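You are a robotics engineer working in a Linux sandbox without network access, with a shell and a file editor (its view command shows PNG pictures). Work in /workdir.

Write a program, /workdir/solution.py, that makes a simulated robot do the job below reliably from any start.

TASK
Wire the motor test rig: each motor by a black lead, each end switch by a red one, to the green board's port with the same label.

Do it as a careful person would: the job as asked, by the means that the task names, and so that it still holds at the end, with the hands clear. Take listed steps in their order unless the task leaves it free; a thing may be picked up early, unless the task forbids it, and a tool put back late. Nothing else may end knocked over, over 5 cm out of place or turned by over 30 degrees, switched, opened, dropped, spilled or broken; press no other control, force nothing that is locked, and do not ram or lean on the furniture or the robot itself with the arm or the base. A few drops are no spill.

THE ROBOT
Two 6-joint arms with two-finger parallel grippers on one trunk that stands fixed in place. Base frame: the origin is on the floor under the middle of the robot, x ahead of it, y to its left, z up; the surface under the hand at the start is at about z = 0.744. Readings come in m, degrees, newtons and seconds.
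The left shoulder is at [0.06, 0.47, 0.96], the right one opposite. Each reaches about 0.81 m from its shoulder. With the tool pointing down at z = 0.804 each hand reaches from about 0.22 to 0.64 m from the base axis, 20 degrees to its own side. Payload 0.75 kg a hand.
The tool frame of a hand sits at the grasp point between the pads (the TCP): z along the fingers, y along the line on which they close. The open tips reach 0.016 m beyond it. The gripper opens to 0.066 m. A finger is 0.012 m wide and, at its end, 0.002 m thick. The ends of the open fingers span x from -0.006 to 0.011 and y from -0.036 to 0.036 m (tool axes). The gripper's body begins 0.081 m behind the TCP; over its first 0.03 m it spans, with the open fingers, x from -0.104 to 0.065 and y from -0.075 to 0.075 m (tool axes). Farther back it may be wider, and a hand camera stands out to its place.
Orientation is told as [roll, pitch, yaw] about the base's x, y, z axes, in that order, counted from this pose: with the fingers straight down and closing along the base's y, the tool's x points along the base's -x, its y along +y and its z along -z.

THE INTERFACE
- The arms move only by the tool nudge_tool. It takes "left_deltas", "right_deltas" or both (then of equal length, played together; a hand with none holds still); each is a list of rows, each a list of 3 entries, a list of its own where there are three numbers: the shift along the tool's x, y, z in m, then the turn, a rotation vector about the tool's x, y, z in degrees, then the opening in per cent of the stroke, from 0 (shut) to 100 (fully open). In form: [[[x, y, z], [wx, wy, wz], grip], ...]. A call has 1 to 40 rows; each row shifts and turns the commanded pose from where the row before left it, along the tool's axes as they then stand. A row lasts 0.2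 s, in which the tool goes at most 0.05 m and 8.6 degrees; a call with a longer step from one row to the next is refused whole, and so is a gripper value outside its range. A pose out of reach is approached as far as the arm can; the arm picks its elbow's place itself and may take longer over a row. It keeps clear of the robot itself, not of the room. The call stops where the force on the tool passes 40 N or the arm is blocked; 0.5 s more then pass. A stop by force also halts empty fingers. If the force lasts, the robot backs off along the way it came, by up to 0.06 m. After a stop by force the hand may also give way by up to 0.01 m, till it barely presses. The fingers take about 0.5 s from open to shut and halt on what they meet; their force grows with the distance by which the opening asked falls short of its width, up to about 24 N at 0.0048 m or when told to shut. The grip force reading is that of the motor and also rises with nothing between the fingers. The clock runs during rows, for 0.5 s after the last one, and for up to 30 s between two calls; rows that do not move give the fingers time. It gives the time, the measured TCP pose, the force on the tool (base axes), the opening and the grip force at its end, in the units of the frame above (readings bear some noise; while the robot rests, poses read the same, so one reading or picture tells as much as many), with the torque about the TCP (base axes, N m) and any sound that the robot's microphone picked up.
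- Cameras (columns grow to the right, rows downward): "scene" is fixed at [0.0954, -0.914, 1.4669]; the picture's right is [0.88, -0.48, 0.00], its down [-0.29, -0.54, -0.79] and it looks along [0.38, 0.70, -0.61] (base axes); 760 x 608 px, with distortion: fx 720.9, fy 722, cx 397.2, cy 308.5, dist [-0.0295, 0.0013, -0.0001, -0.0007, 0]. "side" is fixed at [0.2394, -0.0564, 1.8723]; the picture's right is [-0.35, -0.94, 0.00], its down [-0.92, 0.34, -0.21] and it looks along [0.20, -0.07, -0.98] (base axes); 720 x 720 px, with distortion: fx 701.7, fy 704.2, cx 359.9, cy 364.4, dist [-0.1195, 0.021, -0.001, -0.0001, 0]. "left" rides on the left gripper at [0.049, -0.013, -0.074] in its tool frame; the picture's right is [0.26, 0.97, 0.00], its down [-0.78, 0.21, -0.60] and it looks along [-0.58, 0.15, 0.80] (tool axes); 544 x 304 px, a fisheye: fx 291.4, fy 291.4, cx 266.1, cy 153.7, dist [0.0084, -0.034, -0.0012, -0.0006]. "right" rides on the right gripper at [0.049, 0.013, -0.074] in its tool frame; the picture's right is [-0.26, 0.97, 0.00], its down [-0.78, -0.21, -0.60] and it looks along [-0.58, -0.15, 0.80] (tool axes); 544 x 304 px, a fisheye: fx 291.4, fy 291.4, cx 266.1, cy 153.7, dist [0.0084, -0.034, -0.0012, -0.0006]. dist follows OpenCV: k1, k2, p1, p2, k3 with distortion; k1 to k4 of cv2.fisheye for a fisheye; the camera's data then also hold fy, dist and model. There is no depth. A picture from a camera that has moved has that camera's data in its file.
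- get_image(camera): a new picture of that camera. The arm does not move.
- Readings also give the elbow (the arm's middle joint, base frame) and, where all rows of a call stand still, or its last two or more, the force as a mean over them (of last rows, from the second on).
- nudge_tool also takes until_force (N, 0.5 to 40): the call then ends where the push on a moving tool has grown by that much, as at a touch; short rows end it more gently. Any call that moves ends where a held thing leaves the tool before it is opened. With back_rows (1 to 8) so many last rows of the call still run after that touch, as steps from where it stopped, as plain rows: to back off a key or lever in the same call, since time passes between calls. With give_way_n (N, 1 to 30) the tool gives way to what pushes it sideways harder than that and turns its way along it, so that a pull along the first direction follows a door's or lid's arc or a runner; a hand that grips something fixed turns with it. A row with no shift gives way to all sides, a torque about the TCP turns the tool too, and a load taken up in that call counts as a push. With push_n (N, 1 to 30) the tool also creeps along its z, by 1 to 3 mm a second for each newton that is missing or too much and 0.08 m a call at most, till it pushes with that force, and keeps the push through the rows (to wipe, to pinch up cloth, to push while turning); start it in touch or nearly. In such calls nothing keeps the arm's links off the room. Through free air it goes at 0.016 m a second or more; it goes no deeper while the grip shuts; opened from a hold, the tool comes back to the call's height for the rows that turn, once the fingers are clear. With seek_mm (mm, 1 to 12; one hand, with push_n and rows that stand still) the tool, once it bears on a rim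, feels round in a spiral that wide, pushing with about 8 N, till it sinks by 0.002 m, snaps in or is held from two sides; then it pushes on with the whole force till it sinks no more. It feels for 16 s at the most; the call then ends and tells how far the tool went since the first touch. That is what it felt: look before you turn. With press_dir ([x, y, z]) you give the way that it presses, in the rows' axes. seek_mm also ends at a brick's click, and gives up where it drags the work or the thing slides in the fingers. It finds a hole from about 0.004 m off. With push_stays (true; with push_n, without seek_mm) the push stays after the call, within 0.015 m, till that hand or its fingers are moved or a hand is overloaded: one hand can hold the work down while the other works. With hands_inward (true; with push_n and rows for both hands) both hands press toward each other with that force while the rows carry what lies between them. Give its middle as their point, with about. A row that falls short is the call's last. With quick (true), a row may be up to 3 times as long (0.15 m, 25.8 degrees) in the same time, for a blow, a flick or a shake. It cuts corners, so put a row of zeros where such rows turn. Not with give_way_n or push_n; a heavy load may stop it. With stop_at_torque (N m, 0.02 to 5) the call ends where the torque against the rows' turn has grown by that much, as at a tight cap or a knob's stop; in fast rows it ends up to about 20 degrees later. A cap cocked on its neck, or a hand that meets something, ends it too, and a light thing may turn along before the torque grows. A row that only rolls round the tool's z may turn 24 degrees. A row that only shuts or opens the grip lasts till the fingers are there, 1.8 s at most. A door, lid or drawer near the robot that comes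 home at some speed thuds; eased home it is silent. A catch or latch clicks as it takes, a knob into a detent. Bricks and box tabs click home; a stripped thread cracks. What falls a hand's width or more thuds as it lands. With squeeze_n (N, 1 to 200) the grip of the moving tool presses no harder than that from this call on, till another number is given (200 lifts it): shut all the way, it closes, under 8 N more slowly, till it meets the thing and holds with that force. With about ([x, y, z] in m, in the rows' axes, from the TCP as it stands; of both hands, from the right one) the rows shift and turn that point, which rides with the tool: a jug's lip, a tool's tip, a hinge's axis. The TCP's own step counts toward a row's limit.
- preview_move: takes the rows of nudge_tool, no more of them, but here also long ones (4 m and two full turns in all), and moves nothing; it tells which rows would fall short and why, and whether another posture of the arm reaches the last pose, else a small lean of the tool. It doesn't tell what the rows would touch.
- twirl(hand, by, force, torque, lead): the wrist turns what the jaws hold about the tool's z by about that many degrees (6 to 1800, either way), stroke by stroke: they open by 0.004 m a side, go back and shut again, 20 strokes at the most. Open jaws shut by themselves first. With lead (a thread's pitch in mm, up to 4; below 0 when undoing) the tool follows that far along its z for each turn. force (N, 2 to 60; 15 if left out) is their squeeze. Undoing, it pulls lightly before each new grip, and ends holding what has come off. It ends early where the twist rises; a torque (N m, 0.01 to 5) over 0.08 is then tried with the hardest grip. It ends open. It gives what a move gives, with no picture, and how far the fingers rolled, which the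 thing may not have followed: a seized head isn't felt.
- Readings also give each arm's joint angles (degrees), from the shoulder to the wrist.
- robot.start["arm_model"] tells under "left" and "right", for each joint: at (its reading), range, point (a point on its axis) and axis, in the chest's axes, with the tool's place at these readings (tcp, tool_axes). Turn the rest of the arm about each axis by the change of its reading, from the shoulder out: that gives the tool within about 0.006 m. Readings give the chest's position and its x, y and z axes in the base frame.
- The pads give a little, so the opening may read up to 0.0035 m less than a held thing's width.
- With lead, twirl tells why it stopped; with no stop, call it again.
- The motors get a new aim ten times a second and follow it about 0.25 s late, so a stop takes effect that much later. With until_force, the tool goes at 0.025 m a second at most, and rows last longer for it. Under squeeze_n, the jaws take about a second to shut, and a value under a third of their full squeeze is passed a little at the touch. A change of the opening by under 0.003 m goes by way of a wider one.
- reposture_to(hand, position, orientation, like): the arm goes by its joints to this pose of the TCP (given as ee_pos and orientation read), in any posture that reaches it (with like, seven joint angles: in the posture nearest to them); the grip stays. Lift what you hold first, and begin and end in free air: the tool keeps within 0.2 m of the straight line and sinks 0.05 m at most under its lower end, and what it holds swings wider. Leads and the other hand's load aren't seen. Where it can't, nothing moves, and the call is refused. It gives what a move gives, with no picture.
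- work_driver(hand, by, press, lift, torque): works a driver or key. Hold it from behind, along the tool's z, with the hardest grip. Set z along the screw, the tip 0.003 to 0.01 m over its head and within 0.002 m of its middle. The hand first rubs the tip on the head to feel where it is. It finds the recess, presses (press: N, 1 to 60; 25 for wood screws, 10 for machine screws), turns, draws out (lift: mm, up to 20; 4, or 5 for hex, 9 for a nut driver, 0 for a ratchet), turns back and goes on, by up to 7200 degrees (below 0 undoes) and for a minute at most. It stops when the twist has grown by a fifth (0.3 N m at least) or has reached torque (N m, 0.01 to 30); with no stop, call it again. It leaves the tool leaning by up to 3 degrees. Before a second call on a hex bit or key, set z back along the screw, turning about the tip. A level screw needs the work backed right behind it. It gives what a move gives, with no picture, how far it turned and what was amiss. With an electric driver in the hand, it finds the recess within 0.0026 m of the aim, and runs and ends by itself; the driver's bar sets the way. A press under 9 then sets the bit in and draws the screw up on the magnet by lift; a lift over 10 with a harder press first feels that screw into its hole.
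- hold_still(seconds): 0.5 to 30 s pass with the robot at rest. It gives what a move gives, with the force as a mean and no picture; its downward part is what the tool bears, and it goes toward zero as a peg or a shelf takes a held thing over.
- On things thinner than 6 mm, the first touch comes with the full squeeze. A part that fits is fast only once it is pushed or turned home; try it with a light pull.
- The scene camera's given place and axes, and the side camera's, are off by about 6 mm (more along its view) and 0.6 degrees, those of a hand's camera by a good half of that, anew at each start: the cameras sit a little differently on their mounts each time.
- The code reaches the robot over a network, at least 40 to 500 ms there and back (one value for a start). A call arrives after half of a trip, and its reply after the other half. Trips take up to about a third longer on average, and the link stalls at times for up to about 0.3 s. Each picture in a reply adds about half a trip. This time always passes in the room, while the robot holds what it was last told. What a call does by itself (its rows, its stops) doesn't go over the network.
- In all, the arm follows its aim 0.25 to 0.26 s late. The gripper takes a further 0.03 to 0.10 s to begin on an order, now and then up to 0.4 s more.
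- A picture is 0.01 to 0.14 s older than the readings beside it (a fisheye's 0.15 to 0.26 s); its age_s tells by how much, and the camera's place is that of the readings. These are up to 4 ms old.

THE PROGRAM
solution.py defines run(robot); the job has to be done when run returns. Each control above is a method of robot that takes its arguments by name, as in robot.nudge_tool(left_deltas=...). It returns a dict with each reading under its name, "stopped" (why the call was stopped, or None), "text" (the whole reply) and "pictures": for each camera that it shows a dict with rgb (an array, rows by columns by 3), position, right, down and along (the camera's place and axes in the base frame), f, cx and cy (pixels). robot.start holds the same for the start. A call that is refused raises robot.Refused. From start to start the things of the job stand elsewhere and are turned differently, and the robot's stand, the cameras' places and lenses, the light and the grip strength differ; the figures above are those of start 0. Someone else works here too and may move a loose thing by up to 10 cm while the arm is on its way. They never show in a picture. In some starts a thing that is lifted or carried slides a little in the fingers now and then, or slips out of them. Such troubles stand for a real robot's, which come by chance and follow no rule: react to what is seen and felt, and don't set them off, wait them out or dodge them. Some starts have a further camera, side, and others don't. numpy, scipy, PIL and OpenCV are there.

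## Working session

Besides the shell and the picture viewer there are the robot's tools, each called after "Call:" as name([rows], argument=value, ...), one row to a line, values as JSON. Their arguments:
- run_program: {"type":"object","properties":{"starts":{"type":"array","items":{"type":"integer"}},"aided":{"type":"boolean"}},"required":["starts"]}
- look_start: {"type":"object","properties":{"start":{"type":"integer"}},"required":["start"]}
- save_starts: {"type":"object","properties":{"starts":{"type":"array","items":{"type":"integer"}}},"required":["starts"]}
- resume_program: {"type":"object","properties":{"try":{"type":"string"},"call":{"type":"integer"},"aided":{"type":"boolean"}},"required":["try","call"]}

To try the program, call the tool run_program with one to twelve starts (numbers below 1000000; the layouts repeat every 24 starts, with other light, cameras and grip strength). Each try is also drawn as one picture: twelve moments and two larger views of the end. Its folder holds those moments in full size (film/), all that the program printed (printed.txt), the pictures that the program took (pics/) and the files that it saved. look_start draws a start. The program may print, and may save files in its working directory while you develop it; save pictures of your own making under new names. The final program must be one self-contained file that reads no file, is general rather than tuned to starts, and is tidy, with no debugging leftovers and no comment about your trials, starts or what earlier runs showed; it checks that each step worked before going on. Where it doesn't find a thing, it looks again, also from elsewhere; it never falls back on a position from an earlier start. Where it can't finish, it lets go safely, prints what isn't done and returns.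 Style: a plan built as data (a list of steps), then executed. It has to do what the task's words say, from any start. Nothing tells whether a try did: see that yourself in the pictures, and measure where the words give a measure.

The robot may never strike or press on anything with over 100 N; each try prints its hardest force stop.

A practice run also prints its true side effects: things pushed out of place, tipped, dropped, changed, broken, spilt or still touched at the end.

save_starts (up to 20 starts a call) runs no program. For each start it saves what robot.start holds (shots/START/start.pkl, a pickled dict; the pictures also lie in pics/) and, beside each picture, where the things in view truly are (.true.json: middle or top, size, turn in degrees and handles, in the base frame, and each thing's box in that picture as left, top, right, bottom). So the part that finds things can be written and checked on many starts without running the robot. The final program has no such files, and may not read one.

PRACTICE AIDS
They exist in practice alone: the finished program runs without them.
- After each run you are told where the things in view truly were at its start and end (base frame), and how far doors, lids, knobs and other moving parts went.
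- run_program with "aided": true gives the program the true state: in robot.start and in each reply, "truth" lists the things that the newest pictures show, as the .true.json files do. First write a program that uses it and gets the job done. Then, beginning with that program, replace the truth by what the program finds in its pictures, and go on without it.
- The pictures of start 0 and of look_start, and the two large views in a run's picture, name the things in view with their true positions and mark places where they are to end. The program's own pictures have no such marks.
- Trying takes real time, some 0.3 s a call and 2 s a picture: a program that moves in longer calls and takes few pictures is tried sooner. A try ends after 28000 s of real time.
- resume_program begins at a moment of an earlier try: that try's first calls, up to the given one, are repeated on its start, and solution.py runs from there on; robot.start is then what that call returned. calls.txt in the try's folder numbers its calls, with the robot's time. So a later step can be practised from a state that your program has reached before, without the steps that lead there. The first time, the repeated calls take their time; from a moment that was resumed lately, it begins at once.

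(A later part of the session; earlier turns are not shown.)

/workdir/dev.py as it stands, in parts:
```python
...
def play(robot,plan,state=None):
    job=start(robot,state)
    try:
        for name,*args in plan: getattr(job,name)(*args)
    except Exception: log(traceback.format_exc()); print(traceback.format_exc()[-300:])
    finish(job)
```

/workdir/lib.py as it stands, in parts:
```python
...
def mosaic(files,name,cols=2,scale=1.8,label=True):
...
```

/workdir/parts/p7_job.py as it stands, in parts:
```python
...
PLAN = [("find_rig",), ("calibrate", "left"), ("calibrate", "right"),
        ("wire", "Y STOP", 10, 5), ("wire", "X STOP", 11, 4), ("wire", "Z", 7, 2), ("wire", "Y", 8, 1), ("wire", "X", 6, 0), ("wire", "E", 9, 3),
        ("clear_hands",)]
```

```bash
cd /workdir; grep -v '^    #' runs/017_start0/log.txt | cut -c1-210; python -c "
from lib import *
mosaic(sorted(glob.glob('runs/017_start0/s*.jpg'))+['runs/017_start0/end_side.jpg'],'m',cols=2,scale=0.8)"
```

```text
> #4 t=13 real=13 calibrate(left)
> #10 t=29 real=33 calibrate(right)
> #17 t=51 real=59 advance((10,5))
   survey s034 views [19, 21, 23, 25, 27, 30, 32, 34] wall 0.322 plugs 12 mated 12 scores [90 88 88 88 87 87 87 87 86 86 85 84]
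> #34 t=81 real=111 choose((10,5))
< choose (r[ 163.4 -265.8    5.5]h-110,10)
> #34 t=81 real=112 pick(right,r[ 163.4 -265.8    5.5]h-110,GS z[ 26.9  -0.  -50.6] tw0 sp8)
   rest r[ 163.6 -265.4    5.2]h-109 up[57.3 -1.7  0.1] moved[ 0.3  0.4 -0.3] score 0.85 TRUE d[-14.1 -94.5  -0.2] yaw 3.0 tilt 90
   rest r[ 163.3 -265.7    4.1]h-110 up[57.3  1.4  1. ] moved[-0.4 -0.2 -0.9] score 0.76 TRUE d[-13.8 -94.2   0.8] yaw 3.0 tilt 90
< pick P[16.5  1.5 22.2]b62
   held P[17.7 -0.2 20.5]b61 pinch[ -2.7   0.3 -14.2] score 0.81 (guess P[16.5  0.  22.2]b62) TRUE d[-14.7 -90.3 -37.1] yaw 3.0 tilt 90
> #45 t=113 real=148 set_upright(P[17.7 -0.2 20.5]b61,10,None)
   held P[17.6 -0.3 20.6]b62 pinch[ -2.4   0.3 -14.2] score 0.69 (guess P[17.7 -0.  20.5]b61) TRUE d[ 18.5 -20.3 -34.8] yaw 3.0 tilt 90
   held P[ 5.7  0.  24.8]b21 pinch[ 1.7  0.  -8.8] score 0.56 (guess P[ 8. -0. 29.]b15) TRUE d[ 30.7 -21.9 -43. ] yaw 3.0 tilt 90
< set_upright P[ 5.7  0.  24.8]b21
> #57 t=135 real=207 plug_in(P[ 5.7  0.  24.8]b21,10)
   held P[ 5.6 -0.1 25.2]b22 pinch[ 1.9  0.1 -9.1] score 0.51 (guess P[ 5.7  0.  24.8]b21) TRUE d[138.  -22.3 -50.5] yaw 3.0 tilt 90
  ! #66 nudge_tool heard=snap stopped=stopped in row 5 (right hand): it sank and bears again, or is held from two sides; the commanded pose is now t [-0.0002, -0.0006, -0.0057]
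> #68 t=155 real=251 advance((10,5))
   ranked ((32.4,r[226.3  12.7   5.9]h-5),(11,r[115.6 115.9   5.5]h-87),(4.67,r[125.5 431.7   5.2]h90))
   survey s086 views [71, 73, 75, 77, 79, 82, 84, 86] wall 0.320 plugs 11 mated 10 scores [91 89 89 88 88 88 88 87 87 85 77]
> #86 t=185 real=296 pick(right,r[226.3  12.7   5.9]h-5,GS z[ 26.9  -0.  -50.6] tw0 sp14)
   rest r[225.1  15.4   5.7]h-4 up[57.1 -4.2 -1.2] moved[-1.1  2.8 -0. ] score 0.76 TRUE d[-48.5  25.9   1.4] yaw -6.0 tilt 90
   rest r[224.6  13.9   5.1]h-4 up[57.2 -3.1 -1.4] moved[-0.6 -1.4 -0.6] score 0.71 TRUE d[-48.   27.4   1.9] yaw -6.0 tilt 90
< pick P[15.8  0.8 21.8]b62
   held P[15.5 -0.1 20.3]b64 pinch[ -1.1   0.1 -12.2] score 0.68 (guess P[15.8  0.  21.8]b62) TRUE d[-48.8  26.5  -0.4] yaw 3.0 tilt 97
> #96 t=215 real=336 set_upright(P[15.5 -0.1 20.3]b64,5,10)
   held P[15.4 -0.4 20.5]b64 pinch[ -1.    0.2 -12.2] score 0.60 (guess P[15.5 -0.  20.3]b64) TRUE d[ 25.1  14.8 -39.7] yaw 3.0 tilt 90
   held P[ 4.8 -0.  25.1]b26 pinch[ 3.2  0.1 -8.6] score 0.52 (guess P[ 5.7 -0.  27.7]b13) TRUE d[ 36.4  14.9 -43.4] yaw 3.0 tilt 90
< set_upright P[ 4.8 -0.  25.1]b26
> #107 t=236 real=386 plug_in(P[ 4.8 -0.  25.1]b26,5)
   held P[ 4.  -0.1 25.5]b23 pinch[ 3.8  0.1 -8.7] score 0.49 (guess P[ 4.8 -0.  25.1]b26) TRUE d[ 79.1  42.7 -62.7] yaw 3.0 tilt 90
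   held P[ 4.2 -0.  25. ]b23 pinch[ 3.3  0.  -8.4] score 0.49 (guess P[ 4.8 -0.  25.1]b26) TRUE d[ 79.5  42.6 -63. ] yaw 3.0 tilt 90
  ! #115 nudge_tool heard=snap stopped=stopped in row 5 (right hand): it sank and bears again, or is held from two sides; the commanded pose is now t [-0.0005, -0.0001, -0.004]
> #117 t=252 real=416 advance((11,4))
   survey s135 views [120, 122, 124, 126, 128, 131, 133, 135] wall 0.320 plugs 10 mated 10 scores [89 89 87 87 86 86 86 86 85 80]
> #135 t=282 real=467 choose((11,4))
< choose (r[115.7 116.    5.4]h-86,4)
> #135 t=282 real=467 pick(right,r[115.7 116.    5.4]h-86,GS z[ 21.5  11.  -52. ] tw0 sp14)
   rest r[116.6 116.1   5.4]h-87 up[57.3 -2.3  0.2] moved[0.8 0.1 0. ] score 0.83 TRUE d[-1.9  3.2 -0.4] yaw 3.0 tilt 90
   rest r[116.4 116.3   5.9]h-87 up[57.2 -2.7 -0.6] moved[-0.1  0.2  0.3] score 0.77 TRUE d[-1.7  2.9 -0.8] yaw 3.0 tilt 90
< pick P[17.4 -0.6 21.4]b68
   held P[17.9 -0.1 18.6]b75 pinch[ -1.1   0.2 -14.1] score 0.82 (guess P[17.4 -0.  21.4]b68) TRUE d[-2.6  3.3 -1.2] yaw 4.0 tilt 93
> #144 t=310 real=499 set_upright(P[17.9 -0.1 18.6]b75,4,None)
   held P[17.8 -0.3 18.8]b72 pinch[ -1.5   0.1 -14. ] score 0.70 (guess P[17.9 -0.  18.6]b75) TRUE d[-0.8  4.1 -0.7] yaw -88.0 tilt 49
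   held P[ 5.3 -0.1 28. ]b23 pinch[  3.5   0.1 -11.6] score 0.55 (guess P[ 6.6 -0.  29.3]b13) TRUE d[-1.5  4.2  0.7] yaw -90.0 tilt 4
< set_upright P[ 5.3 -0.1 28. ]b23
> #156 t=332 real=569 plug_in(P[ 5.3 -0.1 28. ]b23,4)
   held P[ 5.7  0.  27.3]b24 pinch[  3.    0.1 -11. ] score 0.52 (guess P[ 5.3 -0.  28. ]b23) TRUE d[-1.1  3.4 -1. ] yaw -90.0 tilt 0
  ! #165 nudge_tool heard=snap stopped=stopped in row 5 (right hand): it sank and bears again, or is held from two sides; the commanded pose is now t [-0.0038, -0.0043, -0.0069]
> #167 t=358 real=624 advance((11,4))
   ranked ((12,r[112.9 298.9   5.9]h82))
   survey s185 views [170, 172, 174, 176, 178, 181, 183, 185] wall 0.320 plugs 9 mated 6 scores [90 89 89 88 88 87 87 85 85]
> #185 t=388 real=673 pick(right,r[112.9 298.9   5.9]h82,GS z[ 29.5  -0.  -49.1] tw0 sp14)
   rest r[112.5 299.9   4.5]h83 up[57.2 -1.5  2. ] moved[-0.6  1.  -1. ] score 0.79 TRUE d[-1.6  3.   0.4] yaw -7.0 tilt 90
   rest r[112.7 300.9   3.7]h82 up[57.  -4.6  4.2] moved[ 0.4  1.  -0.4] score 0.79 TRUE d[-2.  2.  1.] yaw -7.0 tilt 90
< pick P[15.5 -1.  25.1]b59
   held P[19.5 -0.  24.3]b57 pinch[ -1.4   0.3 -17.5] score 0.70 (guess P[15.5 -0.  25.1]b59) TRUE d[-1.6  1.7  0.6] yaw -8.0 tilt 88
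> #194 t=417 real=711 set_upright(P[19.5 -0.  24.3]b57,11,4)
   held P[19.5  0.1 23.1]b55 pinch[ -3.2   0.1 -16.7] score 0.71 (guess P[19.5 -0.  24.3]b57) TRUE d[-0.1  3.4  0.8] yaw 91.0 tilt 33
   held P[ 8.8 -0.1 28. ]b15 pinch[ -1.6   0.  -12.9] score 0.59 (guess P[10.   0.  31.1]b17) TRUE d[ 0.5  3.4 -0.6] yaw 90.0 tilt 5
< set_upright P[ 8.8 -0.1 28. ]b15
> #204 t=437 real=763 plug_in(P[ 8.8 -0.1 28. ]b15,11)
   held P[ 8.2 -0.1 29.1]b15 pinch[ -0.7   0.2 -13.8] score 0.58 (guess P[ 8.8 -0.  28. ]b15) TRUE d[-0.5  3.   0.5] yaw 90.0 tilt 2
  ! #213 nudge_tool heard=snap stopped=stopped in row 5 (right hand): it sank and bears again, or is held from two sides; the commanded pose is now t [0.0002, 0.0004, -0.0043]
```

View /workdir/v/m.png

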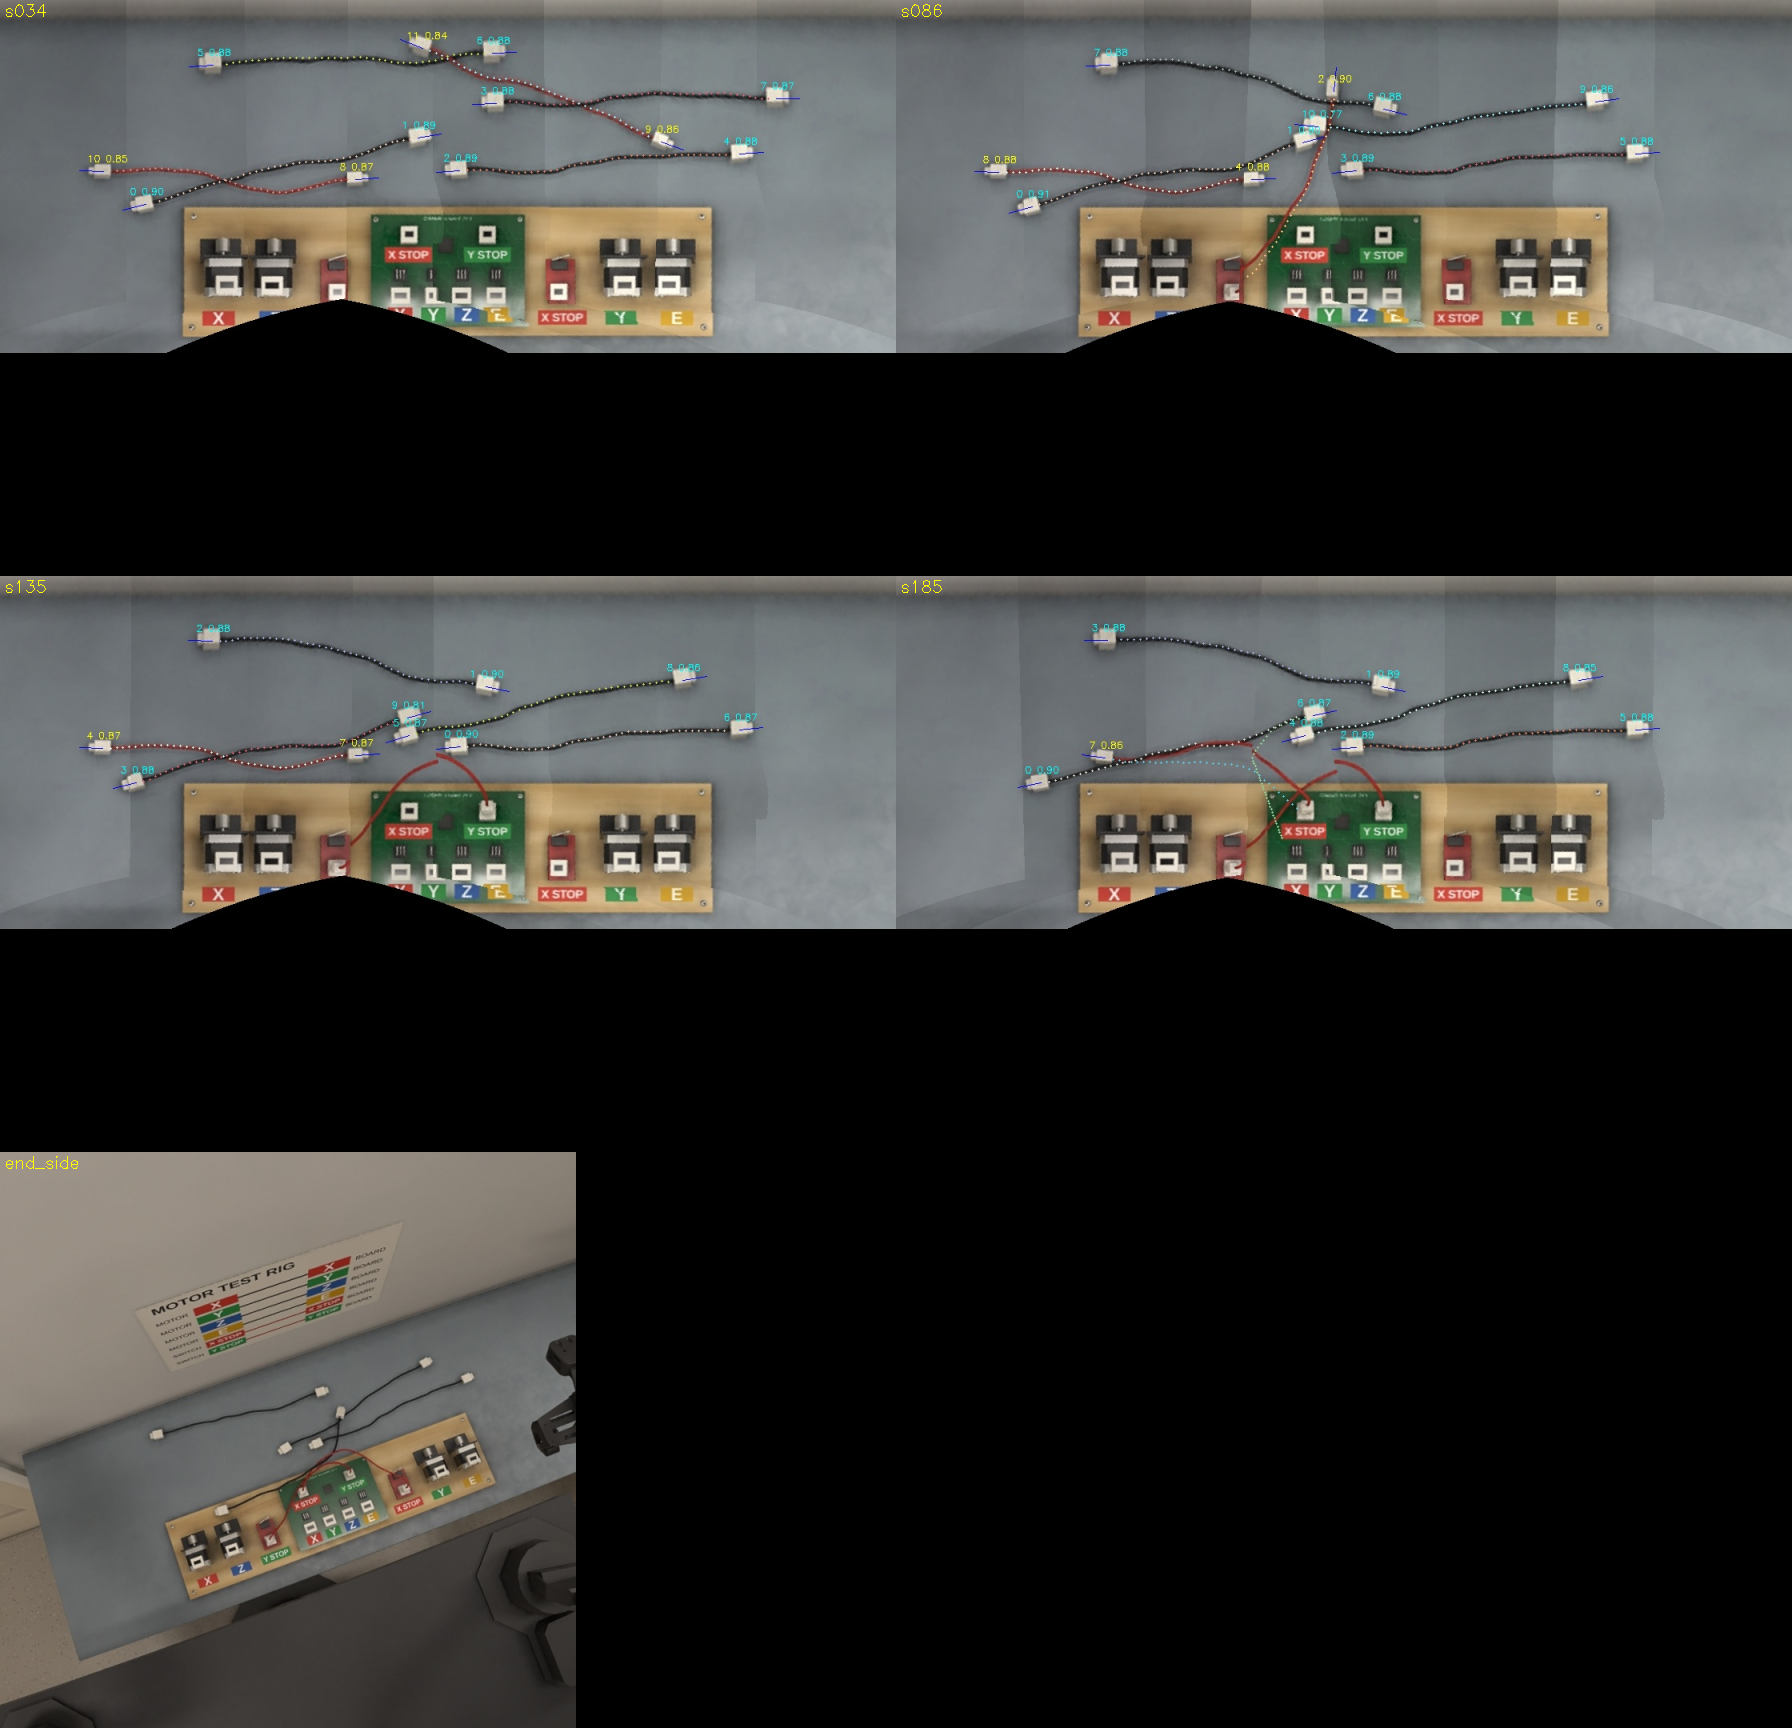

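```bash
cd /workdir
grep -v '^    #' runs/017_start2/log.txt | sed 's/ TRUE.*//; s/(guess[^)]*)//; s/ views \[.*\] wall/ /; s/stopped=stopped in row . (right hand): //' | cut -c1-150 | head -120 | tail -105 | grep -v '^< \(pick\|set_up\|choose\)' | head -78; python -c "
from lib import *
mosaic(sorted(glob.glob('runs/017_start2/s*.jpg'))[:8],'m',cols=2,scale=0.8)"
```

```text
> #55 t=148 real=208 set_upright(P[ 5.3  0.1 27.3]b27,10,None)
   held P[ 5.  -0.1 26.5]b24 pinch[  3.4   0.  -10. ] score 0.44 
   held P[ 5.  -0.1 26.5]b24 pinch[  3.4   0.  -10. ] score 0.44 
   held P[ 1.9 -0.  26.4]b16 pinch[ 4.9 -0.1 -9.4] score 0.42 
   held P[ 2.2 -0.1 25.8]b16 pinch[ 4.4  0.1 -8.9] score 0.42 
> #68 t=170 real=251 plug_in(P[ 1.9 -0.  26.4]b16,10)
   held P[ 2.2 -0.1 26.3]b16 pinch[ 4.6  0.  -9.4] score 0.47 
   held P[ 2.3 -0.2 26.2]b17 pinch[ 4.5  0.1 -9.3] score 0.47 
  ! #75 nudge_tool heard=snap stopped=stopped in row 5 (left hand): it sank and bears again, or is held from two sides; the commanded pose is now th [
> #77 t=191 real=289 advance((10,5))
   ranked ((21.8,r[127.2  17.7   5.3]h-92),(-27.7,r[ 150.8 -120.1    5.3]h74),(-41.4,r[  57.6 -425.2    5.7]h-106))
   survey s095  0.320 plugs 11 mated 10 scores [90 89 88 88 87 87 87 87 86 86 85]
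> #95 t=227 real=339 pick(right,r[127.2  17.7   5.3]h-92,GS z[ 21.5  -0.  -53.1] tw0 sp14)
   rest r[126.9  18.4   4.9]h-91 up[57.2 -3.5  0.4] moved[-0.   0.8 -0.3] score 0.85
   rest r[127.2  18.5   4.4]h-92 up[57.3 -1.7  1. ] moved[ 0.2  0.1 -0.5] score 0.82
   held P[19.7 -0.4 18.1]b73 pinch[ -2.7   0.5 -15.6] score 0.84 
> #106 t=255 real=373 set_upright(P[19.7 -0.4 18.1]b73,5,10)
   held P[20.  -0.3 17.2]b75 pinch[ -3.1   0.3 -15.8] score 0.76 
   held P[ 7.6 -0.2 27.7]b23 pinch[  1.3   0.2 -12.1] score 0.63 
> #118 t=282 real=441 plug_in(P[ 7.6 -0.2 27.7]b23,5)
   held P[ 8.1 -0.  26.7]b23 pinch[  0.4   0.  -11.5] score 0.60 
  ! #127 nudge_tool heard=None it sank and bears again, or is held from two sides; the commanded pose is now t [0.0113, 0.0005, -0.0071]
   held P[ 8.7 -0.1 26.4]b27 pinch[  0.5   0.1 -11.4] score 0.62 
  ! #136 nudge_tool heard=snap it sank and bears again, or is held from two sides; the commanded pose is now t [-0.0025, -0.0047, -0.0069]
> #138 t=336 real=575 advance((11,4))
   survey s156  0.320 plugs 11 mated 10 scores [90 90 89 88 88 88 87 87 86 85 70]
> #156 t=371 real=630 choose((11,4))
> #156 t=371 real=630 pick(right,r[ 150.3 -120.1    5.3]h75,GS z[ 26.9  -0.  -50.6] tw0 sp14)
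   rest r[ 149.5 -119.6    4.8]h74 up[57.3 -2.2 -0.1] moved[-0.6  0.4 -0.6] score 0.84
   rest r[ 149.4 -119.2    4.6]h74 up[57.3 -0.4  0.7] moved[-0.1  0.4 -0.1] score 0.80
   held P[18.5 -0.1 21.1]b63 pinch[ -2.2   0.2 -15.2] score 0.80 
> #165 t=403 real=666 set_upright(P[18.5 -0.1 21.1]b63,11,None)
   held P[18.3  0.  20.9]b61 pinch[ -2.5   0.1 -14.9] score 0.71 
   held P[ 8.  -0.  29.4]b22 pinch[  1.3   0.2 -13.9] score 0.65 
> #177 t=428 real=720 plug_in(P[ 8.  -0.  29.4]b22,11)
   held P[ 7.9  0.2 29.3]b22 pinch[  1.3   0.1 -13.8] score 0.53 
  ! #186 nudge_tool heard=snap it sank and bears again, or is held from two sides; the commanded pose is now t [-0.0002, 0.0001, -0.0037]
> #188 t=448 real=753 advance((11,4))
   ranked ((3.67,r[  86.2 -362.8    5.5]h-93),(-10.2,r[18.3 33.9 22.2]h-115))
   survey s206  0.320 plugs 10 mated 8 scores [90 89 88 88 87 87 86 85 80 69]
> #206 t=483 real=806 pick(right,r[  86.2 -362.8    5.5]h-93,GS z[ 24.2  10.8 -50.8] tw0 sp14)
   rest r[  86.4 -362.1    5.5]h-92 up[57.3 -1.5 -0.7] moved[ 0.4  0.7 -0.2] score 0.73
   rest r[  86.2 -362.4    5.2]h-93 up[57.3 -2.  -0.7] moved[-0.2 -0.2 -0.4] score 0.81
   held P[18.1  0.  22.3]b68 pinch[  0.6  -0.1 -15.4] score 0.80 
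> #215 t=516 real=849 set_upright(P[18.1  0.  22.3]b68,4,11)
   held P[18.  -0.  21.6]b65 pinch[ -0.8  -0.  -15. ] score 0.55 
< #226 set_upright TROUBLE the fingers don't hold the plug by its sides
< #228 advance TROUBLE the fingers don't hold the plug by its sides
> #228 t=545 real=933 advance((11,4))
   ranked ((-3.99,r[ 140.9 -130.7    5.8]h-113),(-11.8,r[18.2 34.  22.3]h-117))
   survey s246  0.320 plugs 9 mated 6 scores [92 88 88 88 87 87 86 76 71]
> #246 t=580 real=985 pick(right,r[ 140.9 -130.7    5.8]h-113,GS z[ 26.9   5.3 -50.3] tw0 sp8)
   rest r[ 141.4 -130.8    5.5]h-114 up[56.8 -7.7 -0.9] moved[ 0.4 -0.  -0.4] score 0.80
   rest r[ 141.1 -130.5    5.6]h-114 up[57.3 -1.7 -0.8] moved[-0.3  0.3  0.2] score 0.77
   held P[16.9 -0.5 22.5]b66 pinch[  0.6   0.2 -14.4] score 0.81 
> #258 t=609 real=1028 set_upright(P[16.9 -0.5 22.5]b66,4,11)
   held P[17.1 -0.3 21.5]b67 pinch[  0.    0.1 -14.2] score 0.74 
   held P[10.6 -0.2 27.4]b15 pinch[ -3.4  -0.  -12.7] score 0.50 
> #271 t=635 real=1101 plug_in(P[10.6 -0.2 27.4]b15,4)
   held P[10.7 -0.3 27.1]b15 pinch[ -3.6   0.3 -12.4] score 0.53 
   held P[ 9.7 -0.6 26.6]b17 pinch[ -2.5   0.3 -11.8] score 0.54 
   held P[ 8.5  0.5 27.2]b16 pinch[ -1.2  -0.2 -12.1] score 0.50 
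   held P[ 6.2 -0.5 28.7]b14 pinch[  1.    0.4 -12.9] score 0.43 
   held P[17.6  0.1 22.8]b24 pinch[ -9.8   0.  -11.7] score 0.47 
< #301 plug_in TROUBLE the plug sits badly in the fingers
> #301 t=730 real=1353 set_down(4,11)
< #305 advance TROUBLE the plug sits badly in the fingers
> #305 t=741 real=1390 advance((11,4))
   ranked ((-5.76,r[ 125.2 -122.3    5.5]h-141),(-11.2,r[18.2 34.1 22.3]h-117))
   survey s322  0.320 plugs 9 mated 6 scores [90 90 88 88 88 86 78 78 70]
> #322 t=776 real=1444 pick(right,r[ 125.2 -122.3    5.5]h-141,GS z[ 26.9 -10.5 -49.5] tw0 sp14)
   rest r[ 123.  -121.7    7.2]h-144 up[ 55.8 -13.   -1.3] moved[-2.4  0.9  1.7] score 0.69
   rest r[ 124.  -121.9    8.4]h-144 up[ 47.2 -32.6   0.3] moved[ 0.9 -0.1  1.5] score 0.80
   held P[19.3 -0.6 25.2]b62 pinch[  1.    0.1 -17.8] score 0.78 
> #331 t=805 real=1489 set_upright(P[19.3 -0.6 25.2]b62,4,11)
   held P[19.6 -0.4 23.7]b66 pinch[  0.7   0.1 -17.4] score 0.71 
   held P[ 8.7  0.  31.1]b24 pinch[  1.8  -0.  -15.7] score 0.63 
> #343 t=831 real=1579 plug_in(P[ 8.7  0.  31.1]b24,4)
```

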